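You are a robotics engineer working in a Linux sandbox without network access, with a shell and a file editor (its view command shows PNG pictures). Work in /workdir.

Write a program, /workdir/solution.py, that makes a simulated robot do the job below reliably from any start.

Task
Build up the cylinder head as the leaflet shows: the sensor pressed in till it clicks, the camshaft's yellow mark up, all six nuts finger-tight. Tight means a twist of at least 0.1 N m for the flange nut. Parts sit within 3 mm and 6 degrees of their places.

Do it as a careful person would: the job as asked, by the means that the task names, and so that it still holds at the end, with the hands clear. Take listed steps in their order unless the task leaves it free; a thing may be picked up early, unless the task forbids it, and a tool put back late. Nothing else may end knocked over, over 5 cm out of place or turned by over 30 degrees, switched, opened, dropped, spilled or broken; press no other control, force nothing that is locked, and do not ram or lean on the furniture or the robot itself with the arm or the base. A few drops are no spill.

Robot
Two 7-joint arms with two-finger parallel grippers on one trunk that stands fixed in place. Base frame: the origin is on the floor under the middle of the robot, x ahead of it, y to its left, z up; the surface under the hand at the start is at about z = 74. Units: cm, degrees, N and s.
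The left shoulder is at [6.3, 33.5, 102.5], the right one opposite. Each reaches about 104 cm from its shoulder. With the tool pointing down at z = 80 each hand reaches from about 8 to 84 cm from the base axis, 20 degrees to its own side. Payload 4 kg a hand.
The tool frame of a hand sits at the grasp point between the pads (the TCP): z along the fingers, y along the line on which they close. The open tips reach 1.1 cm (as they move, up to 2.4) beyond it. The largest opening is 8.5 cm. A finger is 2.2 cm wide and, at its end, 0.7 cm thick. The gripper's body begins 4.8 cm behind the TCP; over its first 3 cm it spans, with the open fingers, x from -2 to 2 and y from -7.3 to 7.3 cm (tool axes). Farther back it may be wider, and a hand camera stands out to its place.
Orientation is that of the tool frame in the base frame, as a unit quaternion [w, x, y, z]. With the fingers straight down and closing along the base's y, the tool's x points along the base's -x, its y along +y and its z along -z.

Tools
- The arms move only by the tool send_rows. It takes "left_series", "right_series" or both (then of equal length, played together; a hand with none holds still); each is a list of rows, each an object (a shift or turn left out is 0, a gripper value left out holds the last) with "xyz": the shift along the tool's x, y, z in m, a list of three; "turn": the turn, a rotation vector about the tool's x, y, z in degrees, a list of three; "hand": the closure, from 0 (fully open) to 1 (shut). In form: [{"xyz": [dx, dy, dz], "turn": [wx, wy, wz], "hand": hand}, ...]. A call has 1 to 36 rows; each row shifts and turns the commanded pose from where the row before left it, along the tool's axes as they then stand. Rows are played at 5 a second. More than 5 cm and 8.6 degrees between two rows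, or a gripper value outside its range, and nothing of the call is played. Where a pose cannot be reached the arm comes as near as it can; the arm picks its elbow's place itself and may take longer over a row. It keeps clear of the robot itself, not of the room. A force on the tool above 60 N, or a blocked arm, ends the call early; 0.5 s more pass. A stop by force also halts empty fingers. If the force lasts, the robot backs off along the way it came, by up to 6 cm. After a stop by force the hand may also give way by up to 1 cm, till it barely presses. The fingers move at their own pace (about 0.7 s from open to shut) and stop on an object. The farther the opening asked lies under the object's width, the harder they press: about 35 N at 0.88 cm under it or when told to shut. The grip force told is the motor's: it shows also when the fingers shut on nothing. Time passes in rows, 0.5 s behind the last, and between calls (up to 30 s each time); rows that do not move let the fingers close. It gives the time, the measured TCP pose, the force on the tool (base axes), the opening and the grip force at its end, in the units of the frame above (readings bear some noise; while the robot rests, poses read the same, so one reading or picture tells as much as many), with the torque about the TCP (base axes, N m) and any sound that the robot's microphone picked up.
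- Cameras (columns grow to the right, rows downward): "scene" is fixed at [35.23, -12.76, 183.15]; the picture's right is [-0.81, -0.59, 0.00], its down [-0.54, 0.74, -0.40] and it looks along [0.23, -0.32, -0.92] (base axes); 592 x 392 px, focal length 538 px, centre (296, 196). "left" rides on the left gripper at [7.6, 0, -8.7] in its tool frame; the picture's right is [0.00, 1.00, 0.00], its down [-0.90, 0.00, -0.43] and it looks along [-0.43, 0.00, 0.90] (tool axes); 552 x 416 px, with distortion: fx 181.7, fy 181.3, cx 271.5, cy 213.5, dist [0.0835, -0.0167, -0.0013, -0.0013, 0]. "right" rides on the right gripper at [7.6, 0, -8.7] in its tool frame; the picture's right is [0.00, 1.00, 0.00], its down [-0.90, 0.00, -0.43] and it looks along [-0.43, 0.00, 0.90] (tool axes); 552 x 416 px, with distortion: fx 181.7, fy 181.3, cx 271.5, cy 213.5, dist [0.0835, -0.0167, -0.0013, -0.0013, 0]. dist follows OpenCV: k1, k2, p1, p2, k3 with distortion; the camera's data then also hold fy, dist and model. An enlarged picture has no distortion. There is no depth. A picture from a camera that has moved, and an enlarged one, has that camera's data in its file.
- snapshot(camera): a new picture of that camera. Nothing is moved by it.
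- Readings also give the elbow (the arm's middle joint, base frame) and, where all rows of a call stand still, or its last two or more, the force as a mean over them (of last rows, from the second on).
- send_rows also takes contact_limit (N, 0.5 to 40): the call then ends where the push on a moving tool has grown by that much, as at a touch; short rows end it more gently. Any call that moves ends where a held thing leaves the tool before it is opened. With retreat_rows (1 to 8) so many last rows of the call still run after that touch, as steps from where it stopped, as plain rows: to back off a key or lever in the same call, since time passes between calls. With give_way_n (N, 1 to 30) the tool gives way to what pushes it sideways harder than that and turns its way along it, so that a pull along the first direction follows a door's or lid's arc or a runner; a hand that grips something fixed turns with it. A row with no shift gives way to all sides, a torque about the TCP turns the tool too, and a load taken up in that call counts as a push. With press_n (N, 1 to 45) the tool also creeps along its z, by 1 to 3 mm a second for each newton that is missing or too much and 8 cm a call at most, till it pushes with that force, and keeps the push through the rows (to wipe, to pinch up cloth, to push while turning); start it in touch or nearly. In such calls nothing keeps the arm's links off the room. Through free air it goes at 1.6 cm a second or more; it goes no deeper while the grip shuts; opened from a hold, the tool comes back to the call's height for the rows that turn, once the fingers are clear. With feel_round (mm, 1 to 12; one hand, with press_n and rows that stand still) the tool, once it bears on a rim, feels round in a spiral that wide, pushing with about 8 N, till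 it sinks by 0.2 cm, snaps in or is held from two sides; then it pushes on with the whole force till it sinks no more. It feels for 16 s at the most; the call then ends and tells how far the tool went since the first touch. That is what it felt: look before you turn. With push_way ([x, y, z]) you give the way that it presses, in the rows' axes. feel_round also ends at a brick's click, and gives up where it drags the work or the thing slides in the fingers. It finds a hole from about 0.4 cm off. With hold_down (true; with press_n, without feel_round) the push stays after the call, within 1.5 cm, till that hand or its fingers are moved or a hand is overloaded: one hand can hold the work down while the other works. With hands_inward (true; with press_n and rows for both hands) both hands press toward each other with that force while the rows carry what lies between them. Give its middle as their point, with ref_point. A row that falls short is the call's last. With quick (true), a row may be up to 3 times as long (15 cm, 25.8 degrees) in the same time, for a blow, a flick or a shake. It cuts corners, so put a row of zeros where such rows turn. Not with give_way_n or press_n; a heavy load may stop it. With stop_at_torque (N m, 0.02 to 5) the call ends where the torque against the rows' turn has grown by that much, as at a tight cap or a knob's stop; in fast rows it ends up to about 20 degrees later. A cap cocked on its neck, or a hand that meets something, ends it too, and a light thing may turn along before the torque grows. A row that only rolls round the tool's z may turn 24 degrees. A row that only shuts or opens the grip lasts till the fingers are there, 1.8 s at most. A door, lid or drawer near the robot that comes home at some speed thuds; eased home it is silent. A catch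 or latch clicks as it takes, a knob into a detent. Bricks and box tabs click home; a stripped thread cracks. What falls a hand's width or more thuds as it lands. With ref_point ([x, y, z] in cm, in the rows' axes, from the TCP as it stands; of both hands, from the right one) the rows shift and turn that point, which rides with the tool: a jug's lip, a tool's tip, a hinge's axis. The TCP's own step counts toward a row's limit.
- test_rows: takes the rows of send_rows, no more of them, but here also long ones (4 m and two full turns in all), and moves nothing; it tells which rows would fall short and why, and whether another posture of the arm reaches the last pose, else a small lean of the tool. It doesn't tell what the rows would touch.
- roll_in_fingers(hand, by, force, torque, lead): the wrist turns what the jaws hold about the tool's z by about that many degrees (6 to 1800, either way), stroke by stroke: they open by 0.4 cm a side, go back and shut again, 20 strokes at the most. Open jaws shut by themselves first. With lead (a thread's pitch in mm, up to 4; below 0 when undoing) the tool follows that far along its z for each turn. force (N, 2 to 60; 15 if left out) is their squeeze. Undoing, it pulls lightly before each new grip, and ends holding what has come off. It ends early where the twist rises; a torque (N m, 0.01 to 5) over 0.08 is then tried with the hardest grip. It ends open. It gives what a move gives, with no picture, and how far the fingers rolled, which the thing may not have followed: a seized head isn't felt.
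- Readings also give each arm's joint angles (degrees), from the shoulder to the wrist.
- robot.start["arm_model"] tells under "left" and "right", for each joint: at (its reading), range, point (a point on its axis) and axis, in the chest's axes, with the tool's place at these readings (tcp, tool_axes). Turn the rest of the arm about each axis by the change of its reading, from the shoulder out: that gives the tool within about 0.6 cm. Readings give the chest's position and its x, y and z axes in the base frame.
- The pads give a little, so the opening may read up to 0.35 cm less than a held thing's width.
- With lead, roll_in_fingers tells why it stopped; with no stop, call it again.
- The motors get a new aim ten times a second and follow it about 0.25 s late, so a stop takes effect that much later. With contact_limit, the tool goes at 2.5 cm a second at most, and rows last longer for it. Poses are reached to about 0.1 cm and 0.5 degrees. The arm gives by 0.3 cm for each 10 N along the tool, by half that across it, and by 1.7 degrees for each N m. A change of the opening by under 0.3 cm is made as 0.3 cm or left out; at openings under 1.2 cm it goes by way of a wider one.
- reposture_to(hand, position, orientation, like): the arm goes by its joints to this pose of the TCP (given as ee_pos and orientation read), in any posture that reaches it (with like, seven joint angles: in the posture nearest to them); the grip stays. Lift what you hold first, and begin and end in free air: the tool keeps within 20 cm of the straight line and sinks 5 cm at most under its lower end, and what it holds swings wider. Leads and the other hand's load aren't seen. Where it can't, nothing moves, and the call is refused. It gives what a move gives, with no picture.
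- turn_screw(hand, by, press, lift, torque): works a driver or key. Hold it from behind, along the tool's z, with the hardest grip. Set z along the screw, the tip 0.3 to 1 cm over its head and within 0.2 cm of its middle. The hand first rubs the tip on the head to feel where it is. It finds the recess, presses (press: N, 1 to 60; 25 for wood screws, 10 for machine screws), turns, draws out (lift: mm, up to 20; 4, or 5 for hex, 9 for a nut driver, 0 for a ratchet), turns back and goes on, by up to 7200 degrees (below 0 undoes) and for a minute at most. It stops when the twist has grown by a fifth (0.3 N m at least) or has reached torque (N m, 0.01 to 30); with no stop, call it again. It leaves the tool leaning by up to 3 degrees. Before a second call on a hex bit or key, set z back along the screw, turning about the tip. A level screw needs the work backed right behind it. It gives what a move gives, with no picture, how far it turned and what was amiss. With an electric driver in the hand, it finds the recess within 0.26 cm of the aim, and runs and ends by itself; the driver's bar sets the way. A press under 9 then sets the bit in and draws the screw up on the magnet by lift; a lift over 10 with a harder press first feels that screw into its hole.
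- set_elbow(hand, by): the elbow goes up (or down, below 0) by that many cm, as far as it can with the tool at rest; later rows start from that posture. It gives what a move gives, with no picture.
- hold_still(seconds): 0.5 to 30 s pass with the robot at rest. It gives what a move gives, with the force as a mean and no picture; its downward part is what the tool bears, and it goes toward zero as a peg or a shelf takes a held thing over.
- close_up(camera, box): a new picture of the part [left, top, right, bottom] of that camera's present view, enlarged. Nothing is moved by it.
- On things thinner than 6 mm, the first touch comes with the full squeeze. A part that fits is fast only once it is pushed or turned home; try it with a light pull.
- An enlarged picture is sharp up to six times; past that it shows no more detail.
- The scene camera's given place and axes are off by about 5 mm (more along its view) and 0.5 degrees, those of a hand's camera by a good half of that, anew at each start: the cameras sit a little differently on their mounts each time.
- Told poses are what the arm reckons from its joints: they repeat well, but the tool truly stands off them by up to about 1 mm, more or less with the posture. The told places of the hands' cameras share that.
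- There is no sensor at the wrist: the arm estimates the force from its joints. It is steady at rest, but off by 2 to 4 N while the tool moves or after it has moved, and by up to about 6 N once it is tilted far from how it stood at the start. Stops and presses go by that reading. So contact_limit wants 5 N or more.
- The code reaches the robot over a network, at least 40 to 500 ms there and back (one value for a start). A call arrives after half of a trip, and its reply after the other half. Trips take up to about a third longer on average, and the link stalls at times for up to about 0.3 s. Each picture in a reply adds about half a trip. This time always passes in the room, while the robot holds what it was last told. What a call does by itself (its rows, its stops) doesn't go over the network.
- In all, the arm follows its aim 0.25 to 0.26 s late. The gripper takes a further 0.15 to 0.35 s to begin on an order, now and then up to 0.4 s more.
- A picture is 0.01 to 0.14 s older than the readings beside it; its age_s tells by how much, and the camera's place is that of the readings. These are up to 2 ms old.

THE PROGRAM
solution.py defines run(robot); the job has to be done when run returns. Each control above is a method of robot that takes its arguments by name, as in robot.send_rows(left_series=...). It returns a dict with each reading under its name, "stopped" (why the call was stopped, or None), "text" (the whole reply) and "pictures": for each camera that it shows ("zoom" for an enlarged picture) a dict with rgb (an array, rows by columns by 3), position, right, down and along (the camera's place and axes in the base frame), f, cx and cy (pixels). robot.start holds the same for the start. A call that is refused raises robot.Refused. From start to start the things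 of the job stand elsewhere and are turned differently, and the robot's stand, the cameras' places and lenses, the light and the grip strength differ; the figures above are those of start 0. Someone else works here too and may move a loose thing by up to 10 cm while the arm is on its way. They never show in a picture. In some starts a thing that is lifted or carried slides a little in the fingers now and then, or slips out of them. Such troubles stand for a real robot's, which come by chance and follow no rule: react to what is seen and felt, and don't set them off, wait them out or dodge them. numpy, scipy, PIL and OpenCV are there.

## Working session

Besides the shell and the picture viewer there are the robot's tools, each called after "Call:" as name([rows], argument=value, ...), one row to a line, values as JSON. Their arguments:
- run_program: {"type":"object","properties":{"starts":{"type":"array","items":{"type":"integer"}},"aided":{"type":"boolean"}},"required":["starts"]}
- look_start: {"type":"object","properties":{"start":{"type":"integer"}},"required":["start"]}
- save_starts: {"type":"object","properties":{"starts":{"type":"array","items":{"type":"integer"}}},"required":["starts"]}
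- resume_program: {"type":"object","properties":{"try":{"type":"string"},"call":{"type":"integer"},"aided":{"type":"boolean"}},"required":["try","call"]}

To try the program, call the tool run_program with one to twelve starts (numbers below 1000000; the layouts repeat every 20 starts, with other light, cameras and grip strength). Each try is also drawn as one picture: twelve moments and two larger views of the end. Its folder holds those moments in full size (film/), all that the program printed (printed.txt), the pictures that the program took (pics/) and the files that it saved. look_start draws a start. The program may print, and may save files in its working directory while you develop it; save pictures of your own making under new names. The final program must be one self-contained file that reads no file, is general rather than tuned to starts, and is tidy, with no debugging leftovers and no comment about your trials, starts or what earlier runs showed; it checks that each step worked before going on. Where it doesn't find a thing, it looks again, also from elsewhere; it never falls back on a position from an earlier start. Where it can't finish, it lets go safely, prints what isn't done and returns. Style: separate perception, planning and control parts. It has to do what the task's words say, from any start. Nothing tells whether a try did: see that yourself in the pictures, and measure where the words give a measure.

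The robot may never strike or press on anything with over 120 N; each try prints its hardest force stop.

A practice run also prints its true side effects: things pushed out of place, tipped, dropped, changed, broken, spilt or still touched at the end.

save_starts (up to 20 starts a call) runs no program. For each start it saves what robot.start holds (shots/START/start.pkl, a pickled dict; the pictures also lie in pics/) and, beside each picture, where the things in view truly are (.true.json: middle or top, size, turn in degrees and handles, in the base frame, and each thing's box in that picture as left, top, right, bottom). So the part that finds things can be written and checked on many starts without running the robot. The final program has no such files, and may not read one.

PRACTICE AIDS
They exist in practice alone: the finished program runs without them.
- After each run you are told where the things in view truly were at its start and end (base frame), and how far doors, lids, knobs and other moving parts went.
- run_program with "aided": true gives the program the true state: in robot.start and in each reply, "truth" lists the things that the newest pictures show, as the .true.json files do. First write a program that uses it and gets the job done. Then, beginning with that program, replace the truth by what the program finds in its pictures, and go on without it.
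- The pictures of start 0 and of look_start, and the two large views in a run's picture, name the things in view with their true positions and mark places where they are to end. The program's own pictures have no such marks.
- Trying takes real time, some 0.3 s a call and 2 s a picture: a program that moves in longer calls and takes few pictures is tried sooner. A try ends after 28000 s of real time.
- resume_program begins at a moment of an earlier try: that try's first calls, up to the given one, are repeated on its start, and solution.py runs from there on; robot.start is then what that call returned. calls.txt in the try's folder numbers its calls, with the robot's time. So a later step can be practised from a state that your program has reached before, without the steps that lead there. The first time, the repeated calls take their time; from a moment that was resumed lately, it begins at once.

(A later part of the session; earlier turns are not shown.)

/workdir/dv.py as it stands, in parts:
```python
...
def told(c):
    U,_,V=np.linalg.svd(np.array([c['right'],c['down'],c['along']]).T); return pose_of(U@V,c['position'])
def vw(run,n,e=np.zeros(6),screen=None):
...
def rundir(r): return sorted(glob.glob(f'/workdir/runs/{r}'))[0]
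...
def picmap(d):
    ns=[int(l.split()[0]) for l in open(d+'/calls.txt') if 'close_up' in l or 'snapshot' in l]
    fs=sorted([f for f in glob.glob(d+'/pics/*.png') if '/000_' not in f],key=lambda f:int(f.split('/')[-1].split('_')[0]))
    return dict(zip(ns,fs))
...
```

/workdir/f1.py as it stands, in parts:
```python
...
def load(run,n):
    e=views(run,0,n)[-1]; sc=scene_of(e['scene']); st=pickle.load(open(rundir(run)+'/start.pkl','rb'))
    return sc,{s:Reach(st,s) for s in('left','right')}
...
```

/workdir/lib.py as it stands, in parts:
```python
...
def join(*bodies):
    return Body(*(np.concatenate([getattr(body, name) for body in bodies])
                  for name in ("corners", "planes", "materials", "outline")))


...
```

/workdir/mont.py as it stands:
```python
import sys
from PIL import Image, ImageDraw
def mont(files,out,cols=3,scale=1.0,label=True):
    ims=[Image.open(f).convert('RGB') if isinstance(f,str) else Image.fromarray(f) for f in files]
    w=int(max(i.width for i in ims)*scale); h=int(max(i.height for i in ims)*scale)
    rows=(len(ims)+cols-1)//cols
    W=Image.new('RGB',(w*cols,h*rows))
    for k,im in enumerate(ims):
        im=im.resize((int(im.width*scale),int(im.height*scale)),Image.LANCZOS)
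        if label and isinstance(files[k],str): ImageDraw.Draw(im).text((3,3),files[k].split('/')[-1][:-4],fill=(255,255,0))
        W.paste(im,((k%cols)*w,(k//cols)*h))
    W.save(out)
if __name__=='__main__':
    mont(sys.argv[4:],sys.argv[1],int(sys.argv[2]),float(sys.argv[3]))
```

Call:
run_program(starts=[144,147,152,155,157,158])

```text
start 144: the program ran to its end; ended at 2137 s after 517 calls; force stops 0; side effects: none; picture: runs/038_start144/film.png
truly, at the start (base frame, cm): lash adjuster middle [50.4, 39.9, 75.8], turned -163.0 degrees; roller follower middle [64.3, 60.7, 74.9], turned -18.0 degrees; lash adjuster middle [53.0, 27.5, 75.8], turned 70.0 degrees; roller follower middle [59.5, 50.5, 75.8], turned 28.0 degrees; lash adjuster middle [53.5, 49.9, 75.8], turned 170.0 degrees; roller follower middle [54.4, 59.0, 74.9], turned -80.0 degrees; lash adjuster middle [55.6, 23.5, 75.8], turned 33.0 degrees; roller follower middle [53.5, 41.3, 74.7], turned 2.0 degrees; camshaft middle [65.0, 2.2, 76.7], turned -1.0 degrees; bearing cap middle [69.3, -12.6, 74.9], turned -77.0 degrees; bearing cap middle [64.3, -19.3, 74.9], turned 88.0 degrees; bearing cap middle [84.2, -14.2, 74.9], turned 67.0 degrees; flange nut middle [73.6, -36.7, 74.6], turned 173.0 degrees; flange nut middle [81.7, -2.9, 74.6], turned -49.0 degrees; flange nut middle [59.5, -26.8, 74.6], turned -104.0 degrees; flange nut middle [52.8, 9.3, 74.6], turned 100.0 degrees
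truly, at the end (base frame, cm): lash adjuster middle [63.8, 23.5, 80.8], turned 80.0 degrees; roller follower middle [66.0, 23.4, 83.1], turned -90.0 degrees; lash adjuster middle [63.8, 20.0, 80.8], turned -33.0 degrees; roller follower middle [66.0, 12.9, 83.1], turned -90.0 degrees; lash adjuster middle [63.8, 13.0, 80.8], turned 56.0 degrees; roller follower middle [66.0, 20.0, 83.1], turned -90.0 degrees; lash adjuster middle [63.8, 9.5, 80.8], turned -34.0 degrees; roller follower middle [66.0, 9.4, 83.1], turned -90.0 degrees; camshaft middle [66.0, 17.8, 85.3], turned -90.0 degrees; bearing cap middle [66.0, 16.4, 86.2], turned -90.0 degrees; bearing cap middle [66.0, 6.0, 86.2], turned 90.0 degrees; bearing cap middle [66.1, 27.0, 86.2], turned 90.0 degrees; flange nut middle [68.4, 6.0, 87.6], turned -161.0 degrees; flange nut middle [63.6, 27.0, 87.6], turned -42.0 degrees; flange nut middle [68.4, 27.0, 87.6], turned -72.0 degrees; flange nut middle [63.6, 6.0, 87.6], turned 88.0 degrees
Done: all parts were seen in their places, the sensor is home and the nuts are tight.

start 147: the program ran to its end; ended at 1902 s after 450 calls; force stops 0; side effects: none; picture: runs/038_start147/film.png
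truly, at the start (base frame, cm): lash adjuster middle [46.4, 68.4, 75.8], turned -119.0 degrees; roller follower middle [40.7, 72.9, 74.9], turned 50.0 degrees; lash adjuster middle [30.6, 73.9, 75.8], turned 162.0 degrees; roller follower middle [40.3, 56.5, 75.7], turned -84.0 degrees; lash adjuster middle [51.8, 56.3, 75.8], turned -104.0 degrees; roller follower middle [29.5, 85.1, 74.9], turned -33.0 degrees; lash adjuster middle [50.6, 64.7, 75.8], turned 10.0 degrees; roller follower middle [12.5, 67.8, 74.9], turned -66.0 degrees; camshaft middle [43.7, 34.0, 76.2], turned 130.0 degrees; bearing cap middle [72.1, 22.6, 74.9], turned 145.0 degrees; bearing cap middle [62.2, 52.2, 74.9], turned -19.0 degrees; bearing cap middle [78.9, 9.4, 74.9], turned 31.0 degrees; flange nut middle [67.8, 43.3, 74.6], turned -147.0 degrees; flange nut middle [68.5, 7.2, 74.6], turned -154.0 degrees; flange nut middle [76.1, 42.9, 74.6], turned 53.0 degrees; flange nut middle [73.0, 40.9, 74.6], turned -73.0 degrees
truly, at the end (base frame, cm): lash adjuster middle [50.1, 40.1, 80.8], turned 149.0 degrees; roller follower middle [51.6, 41.7, 83.1], turned -45.0 degrees; lash adjuster middle [52.6, 37.7, 80.8], turned 60.0 degrees; roller follower middle [54.1, 39.2, 83.1], turned -45.0 degrees; lash adjuster middle [42.6, 47.6, 80.8], turned -169.0 degrees; roller follower middle [44.2, 49.1, 83.1], turned -45.0 degrees; lash adjuster middle [45.1, 45.1, 80.8], turned -79.0 degrees; roller follower middle [46.6, 46.6, 83.1], turned -45.0 degrees; camshaft middle [48.2, 45.1, 85.3], turned -45.0 degrees; bearing cap middle [49.1, 44.3, 86.2], turned 135.0 degrees; bearing cap middle [41.7, 51.6, 86.2], turned -45.0 degrees; bearing cap middle [56.6, 36.7, 86.2], turned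 135.0 degrees; flange nut middle [47.4, 42.5, 87.6], turned -176.0 degrees; flange nut middle [50.8, 45.9, 87.6], turned -105.0 degrees; flange nut middle [43.4, 53.3, 87.6], turned 65.0 degrees; flange nut middle [40.0, 49.9, 87.6], turned -92.0 degrees
Done: all parts were seen in their places, the sensor is home and the nuts are tight.

start 152: the program ran to its end; ended at 2190 s after 526 calls; force stops 0; side effects: none; picture: runs/038_start152/film.png
truly, at the start (base frame, cm): lash adjuster middle [52.7, 43.8, 75.8], turned -146.0 degrees; roller follower middle [63.9, 39.1, 75.8], turned -52.0 degrees; lash adjuster middle [83.0, 34.3, 75.8], turned -165.0 degrees; roller follower middle [56.3, 17.2, 74.7], turned -172.0 degrees; lash adjuster middle [53.1, 7.7, 75.8], turned -97.0 degrees; roller follower middle [55.1, 28.9, 75.8], turned 51.0 degrees; lash adjuster middle [57.1, 44.0, 75.8], turned 19.0 degrees; roller follower middle [52.9, 11.5, 74.9], turned -83.0 degrees; camshaft middle [81.3, 7.7, 76.2], turned -87.0 degrees; bearing cap middle [53.7, 1.1, 74.9], turned -124.0 degrees; bearing cap middle [58.8, -27.4, 74.9], turned 72.0 degrees; bearing cap middle [71.3, -49.3, 74.9], turned 135.0 degrees; flange nut middle [55.2, -14.5, 74.6], turned -7.0 degrees; flange nut middle [77.7, -29.5, 74.6], turned 15.0 degrees; flange nut middle [66.9, -31.1, 74.6], turned 91.0 degrees; flange nut middle [75.8, -34.0, 74.6], turned 176.0 degrees
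truly, at the end (base frame, cm): lash adjuster middle [63.8, 8.5, 80.8], turned 99.0 degrees; roller follower middle [66.0, -5.6, 83.1], turned -90.0 degrees; lash adjuster middle [63.8, -2.0, 80.8], turned -111.0 degrees; roller follower middle [66.0, -2.0, 83.1], turned -89.0 degrees; lash adjuster middle [63.8, -5.5, 80.8], turned -170.0 degrees; roller follower middle [66.0, 8.4, 83.1], turned -90.0 degrees; lash adjuster middle [63.8, 5.0, 80.8], turned -86.0 degrees; roller follower middle [66.0, 5.0, 83.1], turned -90.0 degrees; camshaft middle [66.0, 2.7, 85.3], turned -90.0 degrees; bearing cap middle [66.1, 12.0, 86.2], turned -90.0 degrees; bearing cap middle [66.0, -9.0, 86.2], turned 90.0 degrees; bearing cap middle [66.0, 1.5, 86.2], turned -90.0 degrees; flange nut middle [63.6, -9.0, 87.6], turned 18.0 degrees; flange nut middle [68.4, 1.5, 87.6], turned 19.0 degrees; flange nut middle [63.6, 12.0, 87.6], turned 104.0 degrees; flange nut middle [63.6, 1.5, 87.6], turned -153.0 degrees
Done: all parts were seen in their places, the sensor is home and the nuts are tight.

start 155: the program ran to its end; ended at 2027 s after 486 calls; force stops 0; side effects: none; picture: runs/038_start155/film.png
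truly, at the start (base frame, cm): lash adjuster middle [52.5, 12.7, 75.8], turned 77.0 degrees; roller follower middle [55.6, 42.7, 74.9], turned -126.0 degrees; lash adjuster middle [52.8, 29.7, 76.7], turned 180.0 degrees; roller follower middle [76.7, 3.9, 74.9], turned 19.0 degrees; lash adjuster middle [76.9, 36.0, 75.8], turned -90.0 degrees; roller follower middle [55.8, 1.3, 74.9], turned 156.0 degrees; lash adjuster middle [62.6, 44.1, 75.8], turned -89.0 degrees; roller follower middle [58.7, 25.5, 75.8], turned 32.0 degrees; camshaft middle [68.5, -21.8, 78.1], turned 178.0 degrees; bearing cap middle [82.1, -13.2, 74.9], turned -65.0 degrees; bearing cap middle [55.2, -44.3, 74.9], turned 45.0 degrees; bearing cap middle [69.6, -44.0, 74.9], turned -28.0 degrees; flange nut middle [54.9, -4.8, 74.6], turned -68.0 degrees; flange nut middle [75.5, -37.4, 74.6], turned -82.0 degrees; flange nut middle [57.0, -33.4, 74.6], turned -38.0 degrees; flange nut middle [68.4, -30.5, 74.6], turned -11.0 degrees
truly, at the end (base frame, cm): lash adjuster middle [63.8, 8.5, 80.8], turned 124.0 degrees; roller follower middle [66.0, 8.5, 83.1], turned -90.0 degrees; lash adjuster middle [63.8, -2.0, 80.8], turned -146.0 degrees; roller follower middle [65.9, -5.5, 83.1], turned -90.0 degrees; lash adjuster middle [63.8, 5.0, 80.8], turned 168.0 degrees; roller follower middle [66.0, -2.0, 83.1], turned -90.0 degrees; lash adjuster middle [63.8, -5.5, 80.8], turned 167.0 degrees; roller follower middle [66.0, 4.9, 83.1], turned -90.0 degrees; camshaft middle [66.0, 2.7, 85.3], turned -90.0 degrees; bearing cap middle [66.0, 12.0, 86.2], turned -90.0 degrees; bearing cap middle [66.0, -9.1, 86.2], turned 90.0 degrees; bearing cap middle [66.0, 1.5, 86.2], turned 90.0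 degrees; flange nut middle [63.6, 12.0, 87.6], turned 45.0 degrees; flange nut middle [63.6, -9.0, 87.6], turned -40.0 degrees; flange nut middle [68.4, 1.5, 87.6], turned -40.0 degrees; flange nut middle [68.4, -9.0, 87.6], turned 15.0 degrees
Done: all parts were seen in their places, the sensor is home and the nuts are tight.

start 157: the program ran to its end; ended at 2286 s after 538 calls; force stops 0; side effects: none; picture: runs/038_start157/film.png
truly, at the start (base frame, cm): lash adjuster middle [59.3, 34.7, 74.6], turned 178.0 degrees; roller follower middle [52.7, 58.9, 74.9], turned 178.0 degrees; lash adjuster middle [53.8, 16.1, 75.8], turned -139.0 degrees; roller follower middle [79.2, 33.5, 74.9], turned -137.0 degrees; lash adjuster middle [52.2, 46.4, 75.8], turned -125.0 degrees; roller follower middle [55.8, 29.7, 75.3], turned -116.0 degrees; lash adjuster middle [71.9, 46.8, 75.8], turned -90.0 degrees; roller follower middle [53.5, 23.1, 74.9], turned 133.0 degrees; camshaft middle [71.3, -5.3, 78.1], turned -170.0 degrees; bearing cap middle [81.7, -18.6, 74.9], turned 164.0 degrees; bearing cap middle [69.5, -19.0, 74.9], turned -14.0 degrees; bearing cap middle [68.9, -27.7, 74.9], turned 126.0 degrees; flange nut middle [88.4, -23.1, 74.6], turned -86.0 degrees; flange nut middle [82.0, 12.3, 74.6], turned -141.0 degrees; flange nut middle [59.5, -19.6, 74.6], turned 96.0 degrees; flange nut middle [54.1, -9.5, 74.6], turned 28.0 degrees
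truly, at the end (base frame, cm): lash adjuster middle [63.8, 20.0, 80.8], turned -123.0 degrees; roller follower middle [66.0, 20.0, 83.1], turned -90.0 degrees; lash adjuster middle [63.8, 9.5, 80.8], turned -84.0 degrees; roller follower middle [66.0, 13.0, 83.1], turned -90.0 degrees; lash adjuster middle [63.8, 13.0, 80.8], turned 126.0 degrees; roller follower middle [66.0, 9.4, 83.1], turned -90.0 degrees; roller follower middle [66.0, 23.5, 83.1], turned -89.0 degrees; camshaft middle [66.0, 17.7, 85.3], turned -90.0 degrees; bearing cap middle [66.0, 16.5, 86.2], turned -90.0 degrees; bearing cap middle [66.0, 27.0, 86.2], turned -90.0 degrees; bearing cap middle [66.0, 5.9, 86.2], turned 90.0 degrees; flange nut middle [63.6, 27.0, 87.6], turned -85.0 degrees; flange nut middle [68.4, 27.0, 87.6], turned -131.0 degrees; flange nut middle [63.6, 6.0, 87.6], turned 88.0 degrees; flange nut middle [68.4, 16.5, 87.6], turned 45.0 degrees; flange nut middle [68.4, 6.0, 87.6], turned -101.0 degrees
Done: all parts were seen in their places, the sensor is home and the nuts are tight.

start 158: the program ran to its end; ended at 2151 s after 526 calls; force stops 0; side effects: none; picture: runs/038_start158/film.png
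truly, at the start (base frame, cm): lash adjuster middle [73.3, 25.3, 75.8], turned 10.0 degrees; roller follower middle [75.8, 35.3, 74.9], turned -93.0 degrees; lash adjuster middle [54.2, 3.0, 75.8], turned -52.0 degrees; roller follower middle [51.7, 21.4, 74.9], turned -149.0 degrees; lash adjuster middle [87.9, 21.1, 75.8], turned -2.0 degrees; roller follower middle [55.5, 10.1, 74.9], turned -7.0 degrees; lash adjuster middle [58.9, 23.7, 76.7], turned 29.0 degrees; roller follower middle [54.2, 38.7, 74.9], turned -5.0 degrees; camshaft middle [82.8, -4.0, 76.2], turned 89.0 degrees; bearing cap middle [58.3, -55.1, 74.9], turned 61.0 degrees; bearing cap middle [74.8, -40.1, 74.9], turned -140.0 degrees; bearing cap middle [59.4, -34.3, 74.9], turned 55.0 degrees; flange nut middle [77.2, -18.2, 74.6], turned 13.0 degrees; flange nut middle [62.5, -41.3, 74.6], turned 65.0 degrees; flange nut middle [53.4, -42.7, 74.6], turned 114.0 degrees; flange nut middle [78.5, -32.9, 74.6], turned 124.0 degrees
truly, at the end (base frame, cm): lash adjuster middle [63.8, -10.5, 80.8], turned -13.0 degrees; roller follower middle [66.0, 0.0, 83.1], turned -91.0 degrees; lash adjuster middle [63.8, 0.0, 80.8], turned -22.0 degrees; roller follower middle [66.0, -7.0, 83.1], turned -90.0 degrees; lash adjuster middle [63.8, -7.0, 80.8], turned 6.0 degrees; roller follower middle [66.0, -10.5, 83.1], turned -91.0 degrees; lash adjuster middle [63.8, 3.5, 80.8], turned 79.0 degrees; roller follower middle [66.0, 3.5, 83.1], turned -90.0 degrees; camshaft middle [66.0, -2.2, 85.3], turned -90.0 degrees; bearing cap middle [66.0, -14.0, 86.2], turned 90.0 degrees; bearing cap middle [66.0, -3.5, 86.2], turned -90.0 degrees; bearing cap middle [66.0, 6.9, 86.2], turned 90.0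 degrees; flange nut middle [63.6, 7.0, 87.6], turned 29.0 degrees; flange nut middle [63.6, -3.5, 87.6], turned 88.0 degrees; flange nut middle [68.4, -14.0, 87.6], turned 133.0 degrees; flange nut middle [68.4, -3.5, 87.6], turned 139.0 degrees
Done: all parts were seen in their places, the sensor is home and the nuts are tight.
```

```bash
cd /workdir; cat g1.py; head -5 runs/038_start157/calls.txt | cut -c1-220; grep -nE "roll_in|press" runs/038_start157/calls.txt | cut -c1-200 | head -30; cat runs/038_start157/printed.txt; ls runs/038_start157 runs/038_start157/film; ls runs/038_start157/pics | wc -l; for r in runs/038_*; do echo $r; awk '{$1="";$2="";print}' $r/calls.txt | sed 's/[0-9.]\+//g' | sort | uniq -c | sort -rn | head -12 | cut -c1-160; done
```

```text
"""montage of a plain run's pictures between two calls: g1.py RUN FROM TO [cols] [scale]"""
from dv import *
from PIL import ImageDraw
d=rundir(sys.argv[1]); m=picmap(d); ns=[n for n in m if int(sys.argv[2])<=n<=int(sys.argv[3])]; ims=[]
for n in ns:
    im=np.array(Image.open(m[n]).convert('RGB')); cv2.putText(im,str(n),(5,35),0,1.2,(255,255,0),3); ims.append(im)
mont(ims,sys.argv[6] if len(sys.argv)>6 else 'v/m.png',int(sys.argv[4]),float(sys.argv[5])); print(len(ns))
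1 7.2 s send_rows
2 7.6 s close_up
3 15.5 s send_rows
4 15.8 s close_up
5 16.9 s snapshot
363:363 900.1 s roll_in_fingers
364:364 971.1 s roll_in_fingers
365:365 1018.8 s roll_in_fingers
388:388 1126.1 s roll_in_fingers
389:389 1197.1 s roll_in_fingers
399:399 1264.8 s roll_in_fingers
422:422 1371.8 s roll_in_fingers
423:423 1442.5 s roll_in_fingers
424:424 1490.8 s roll_in_fingers
460:460 1633.8 s roll_in_fingers
461:461 1704.4 s roll_in_fingers
462:462 1752.8 s roll_in_fingers
488:488 1878.5 s roll_in_fingers
489:489 1949.9 s roll_in_fingers
490:490 1998.1 s roll_in_fingers
531:531 2153.2 s roll_in_fingers
532:532 2225.4 s roll_in_fingers
533:533 2273.4 s roll_in_fingers
Done: all parts were seen in their places, the sensor is home and the nuts are tight.
runs/038_start157:
calls.txt
film
film.png
pics
printed.txt
solution.py

runs/038_start157/film:
00_0s.png
01_52s.png
02_97s.png
03_168s.png
04_288s.png
05_398s.png
06_627s.png
07_819s.png
08_1126s.png
09_1491s.png
10_1795s.png
11_2286s.png
288
runs/038_start144
    353   s send_rows
    135   s close_up
     18   s roll_in_fingers
      7   s set_elbow
      3   s reposture_to
      1   s snapshot
runs/038_start147
    308   s send_rows
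    119   s close_up
     18   s roll_in_fingers
      2   s set_elbow
      2   s reposture_to
      1   s snapshot
runs/038_start152
    355   s send_rows
    138   s close_up
     18   s roll_in_fingers
      7   s set_elbow
      7   s reposture_to
      1   s snapshot
runs/038_start155
    326   s send_rows
    132   s close_up
     18   s roll_in_fingers
      5   s set_elbow
      4   s reposture_to
      1   s snapshot
runs/038_start157
    364   s send_rows
    140   s close_up
     18   s roll_in_fingers
      8   s reposture_to
      7   s set_elbow
      1   s snapshot
runs/038_start158
    358   s send_rows
    139   s close_up
     18   s roll_in_fingers
      6   s reposture_to
      4   s set_elbow
      1   s snapshot
```

```bash
cd /workdir && cat > h2.py <<'EOF'
"""plain runs: sweeps after the survey (= mishaps), and the picture after each nut's last roll"""
from dv import *
ims=[]
for r in sys.argv[1:]:
    d=rundir(r); m=picmap(d); calls=[l.split() for l in open(d+'/calls.txt')]; T={int(c[0]):float(c[1]) for c in calls}
    wide=[]
    for n,f in m.items():
        c=json.load(open(f[:-4]+'.json')); z=c['position'][2]-74; sc=c['f']/(z/max(-c['along'][2],.2))
        if abs(z-36)<1.5 and sc<8.5: wide.append(n)
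    rolls=[int(c[0]) for c in calls if c[3]=='roll_in_fingers']; last=[n for n in rolls if n+1 not in rolls]
    print(r,'sweeps',wide,'roll groups',[(n,sum(n-3<k<=n for k in rolls)) for n in last])
    row=[]
    for n in last:
        k=min(k for k in m if k>n); im=np.array(Image.open(m[k]).convert('RGB')); cv2.putText(im,f'{r[-3:]} {k}',(5,35),0,1.2,(255,255,0),3); row.append(im)
    ims+=(row+[0*row[0]]*7)[:7]
mont(ims,'v/m.png',7,0.48)
EOF
export OMP_NUM_THREADS=1 OPENBLAS_NUM_THREADS=1; python3 h2.py $(ls runs | grep ^038_)
```

```text
038_start144 sweeps [11, 16, 22, 30, 32, 34] roll groups [(386, 3), (411, 3), (436, 3), (461, 3), (488, 3), (513, 3)]
038_start147 sweeps [13, 19, 25] roll groups [(321, 3), (346, 3), (371, 3), (396, 3), (421, 3), (446, 3)]
038_start152 sweeps [11, 17, 24, 31, 170, 253] roll groups [(386, 3), (411, 3), (436, 3), (462, 3), (491, 3), (522, 3)]
038_start155 sweeps [11, 19, 26, 32, 38] roll groups [(352, 3), (377, 3), (403, 3), (428, 3), (454, 3), (482, 3)]
038_start157 sweeps [11, 17, 24, 261, 436] roll groups [(365, 3), (389, 2), (399, 1), (424, 3), (462, 3), (490, 3), (533, 3)]
038_start158 sweeps [12, 18, 26, 250, 270] roll groups [(392, 3), (417, 3), (442, 3), (467, 3), (493, 3), (521, 3)]
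```

View /workdir/v/m.png

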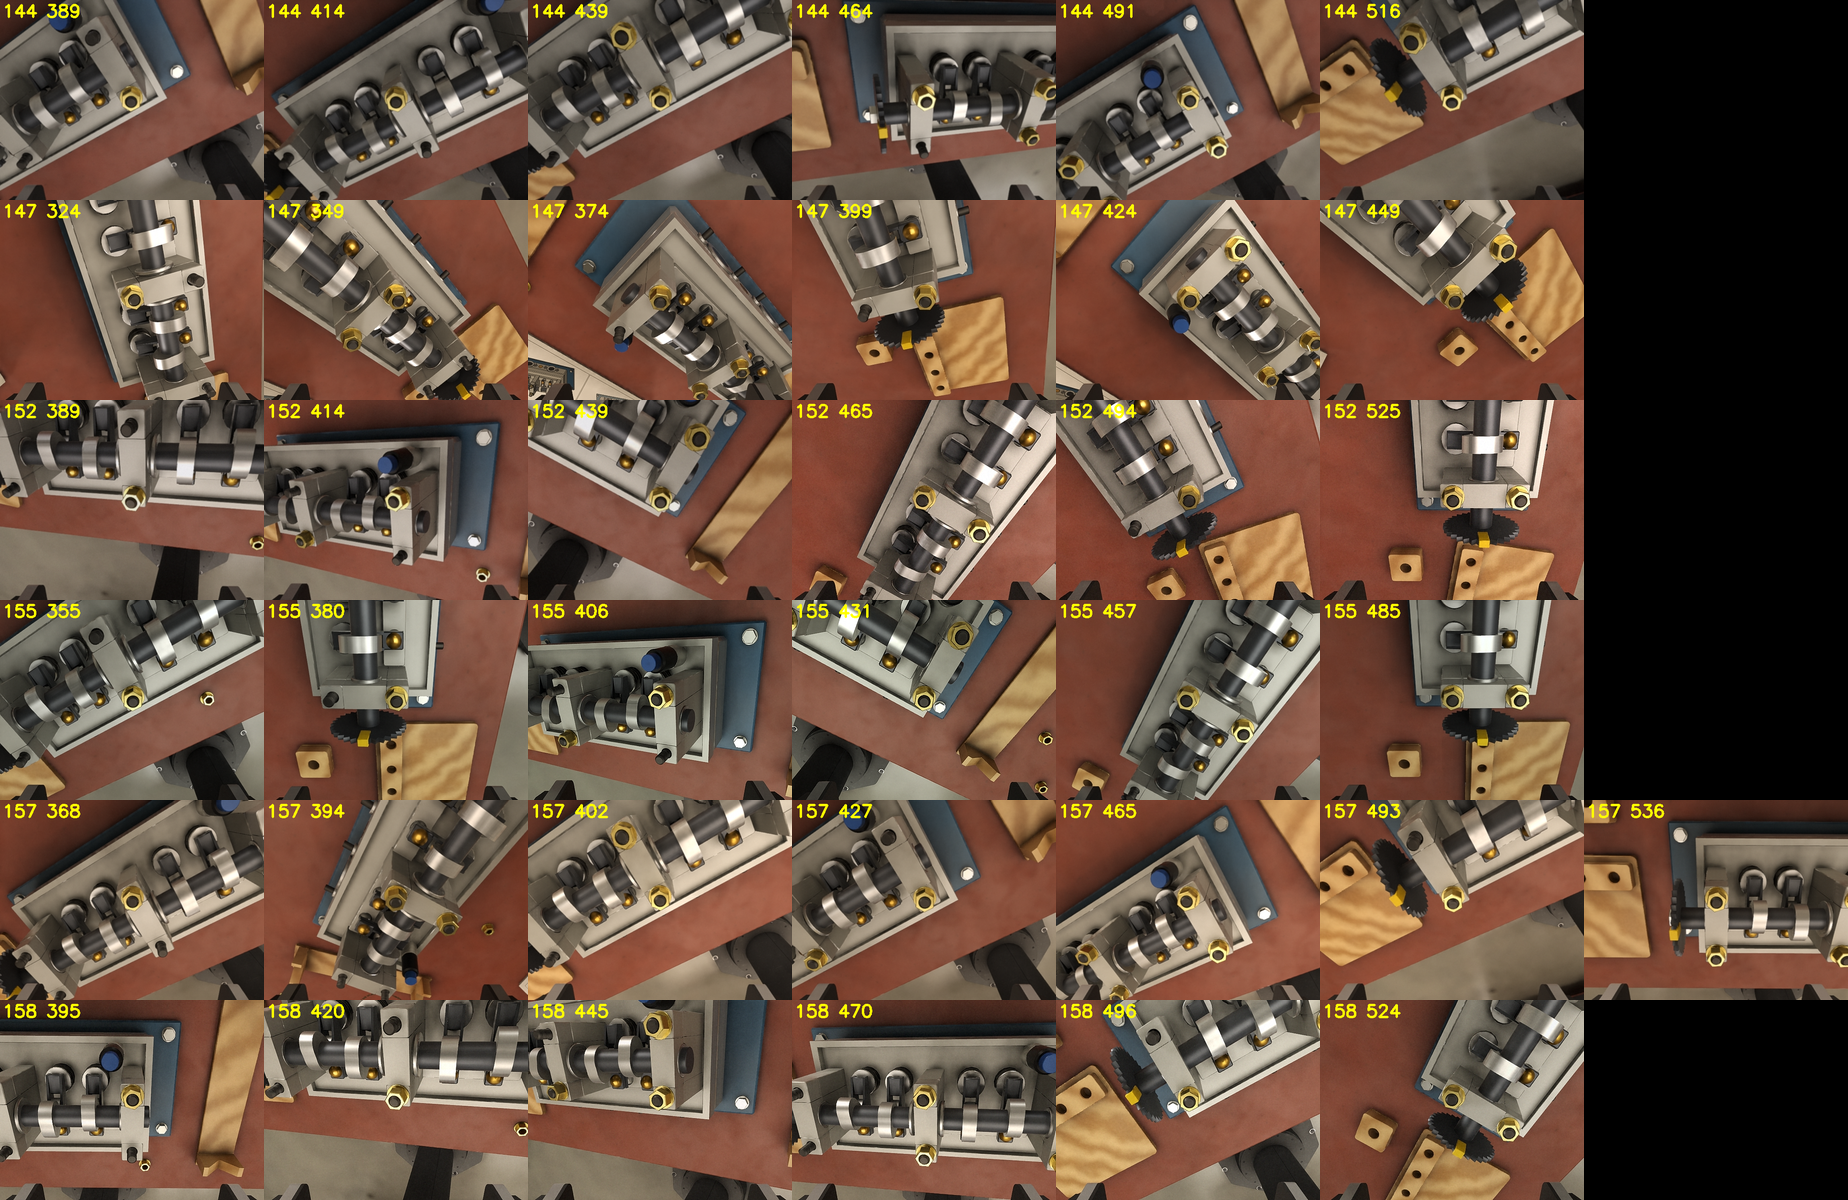

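```bash
cd /workdir && cat > h3.py <<'EOF'
"""pictures round given calls: h3.py RUN:CALL ... (4 before, 3 from it on)"""
from dv import *
ims=[]
for a in sys.argv[1:]:
    r,n=a.split(':'); n=int(n); d=rundir(r); m=picmap(d); calls=[l.split() for l in open(d+'/calls.txt')]
    ns=[k for k in m if k<n][-4:]+[k for k in m if k>=n][:3]
    print(a,' '.join(f"{c[0]}{c[3][0]}{float(c[1])-float(p[1]):.1f}" for p,c in zip(calls,calls[1:]) if ns[1]<=int(c[0])<=n))
    for k in ns:
        im=cv2.resize(np.array(Image.open(m[k]).convert('RGB')),(552,416)); cv2.putText(im,f'{r[-3:]} {k}',(5,35),0,1.2,(255,255,0),3); ims.append(im)
mont(ims,'v/m.png',7,0.48)
EOF
export OMP_NUM_THREADS=1 OPENBLAS_NUM_THREADS=1; python3 h3.py 038_start152:170 038_start152:253 038_start157:261 038_start157:436 038_start158:250 038_start158:270 038_start157:135
```

```text
038_start152:170 152c0.0 153s13.5 154r2.7 155s7.3 156c0.1 157s8.6 158s3.1 159c0.0 160s2.2 161s1.4 162s1.7 163s1.2 164s6.6 165s1.4 166s1.2 167s1.3 168s2.4 169s3.8 170c0.1
038_start152:253 238c0.1 239s20.2 240r2.5 241s5.7 242c0.1 243s19.3 244c0.1 245s2.1 246s1.4 247s1.5 248s1.5 249s1.4 250s1.2 251s1.2 252s4.5 253c0.1
038_start157:261 247c0.3 248s2.6 249s4.7 250s1.7 251s1.5 252s2.1 253s2.8 254c0.4 255s3.6 256c0.4 257s2.5 258s1.1 259s1.4 260s3.0 261c0.4
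038_start157:436 427c0.4 428s4.3 429c0.4 430s4.9 431c0.4 432s2.0 433s1.0 434s1.7 435s3.1 436c0.4
038_start158:250 231c0.1 232s2.1 233s1.5 234s1.9 235s2.4 236s1.4 237s1.2 238s16.6 239s5.7 240c0.1 241s18.4 242c0.1 243s2.2 244s1.4 245s1.7 246s1.4 247s1.2 248s1.3 249s4.2 250c0.1
038_start158:270 258c0.2 259s19.6 260c0.1 261s18.0 262c0.1 263s2.2 264s1.4 265s1.7 266s1.4 267s1.2 268s1.3 269s4.2 270c0.2
038_start157:135 122c0.4 123s2.6 124s1.6 125s2.3 126s1.4 127s4.5 128c0.3 129s2.0 130s2.0 131s1.5 132s1.5 133s2.8 134c0.4 135s5.9
```

View /workdir/v/m.png

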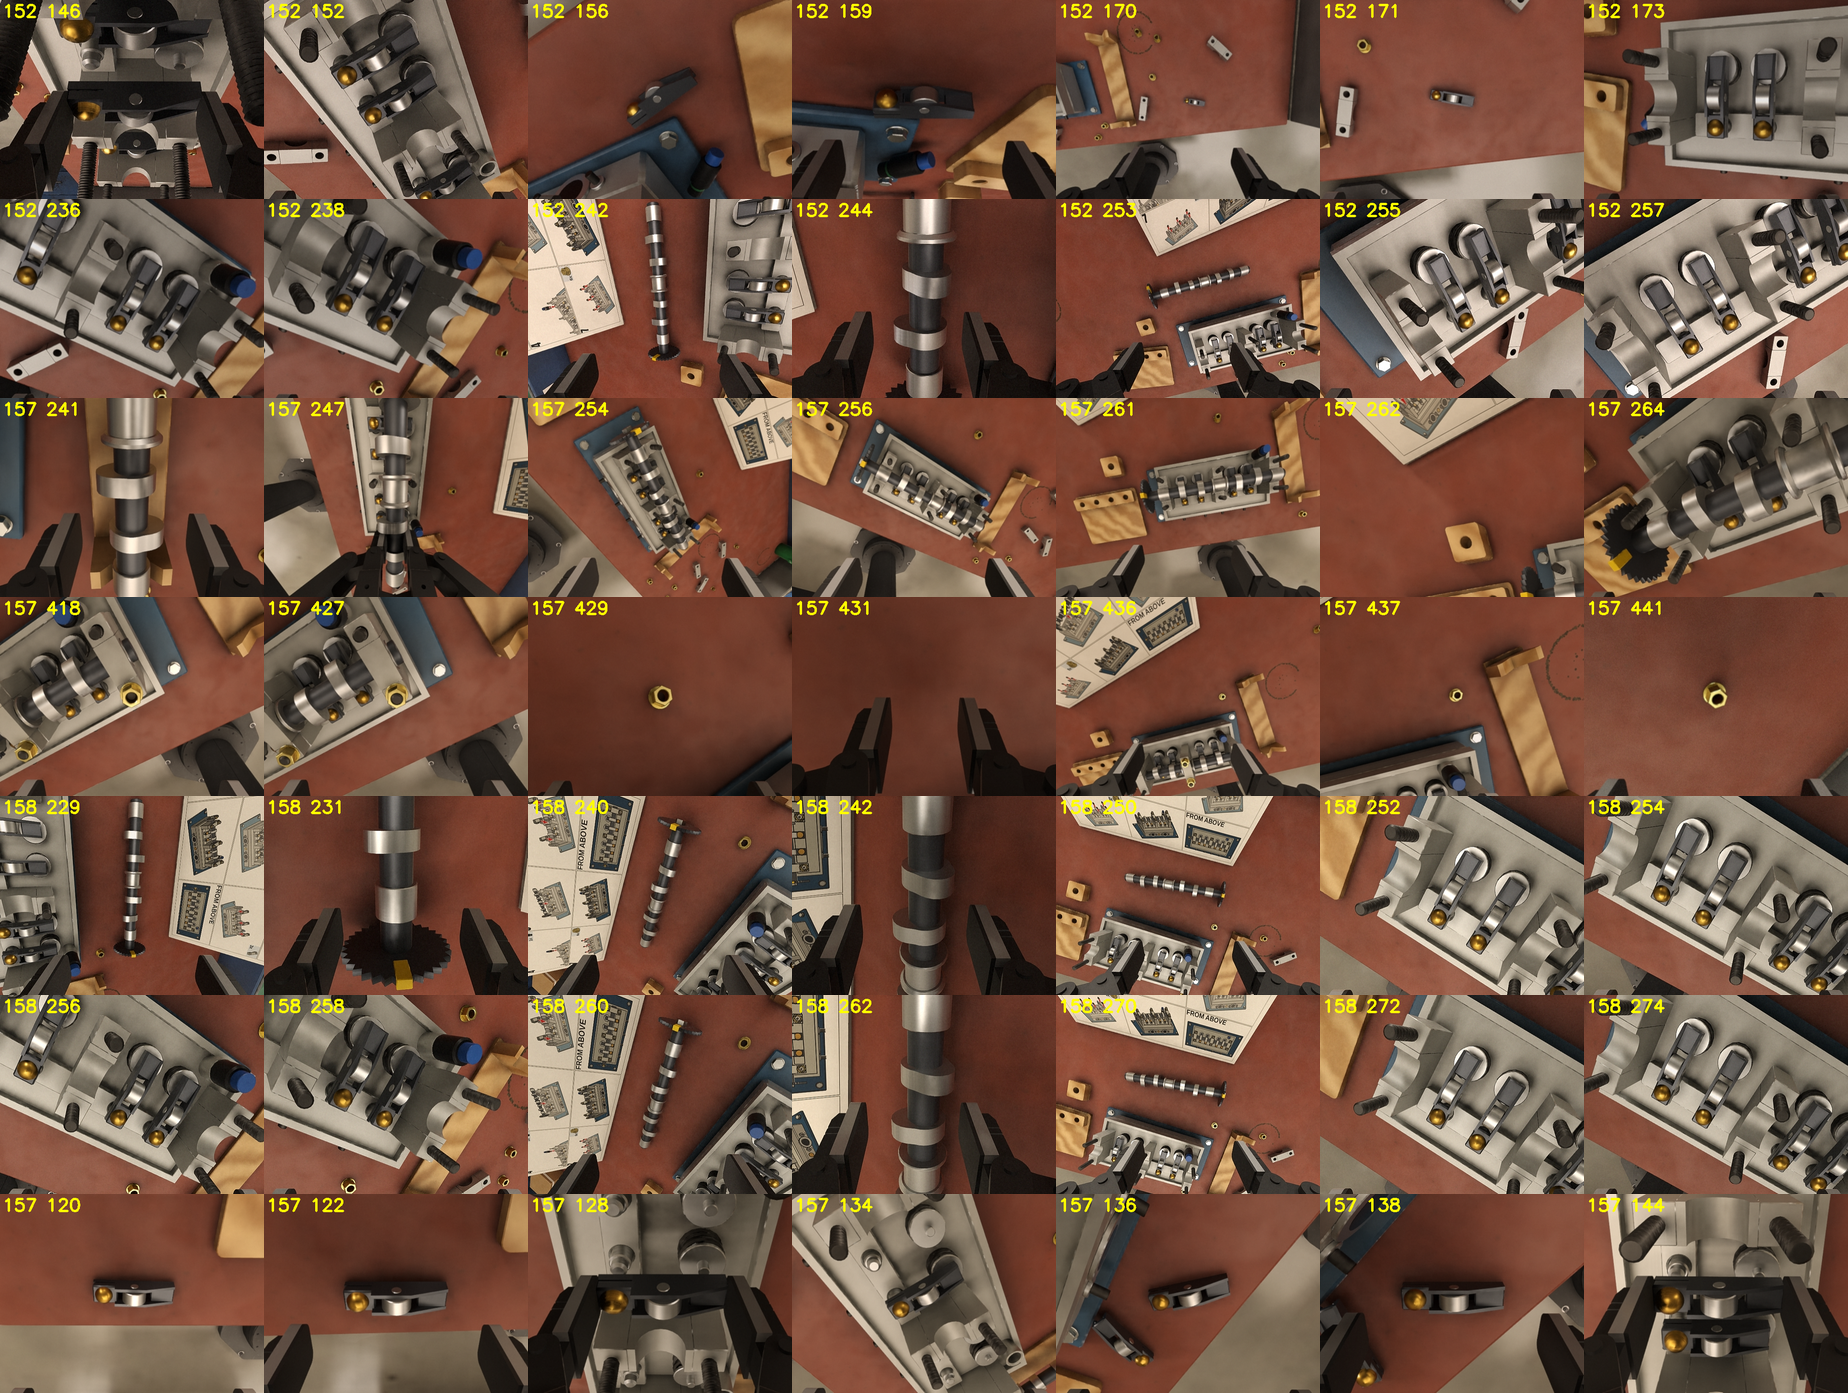

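```bash
cd /workdir
export OMP_NUM_THREADS=1 OPENBLAS_NUM_THREADS=1; python3 g1.py 038_start157 108 119 4 0.8 v/m2.png
```

```text
4
```

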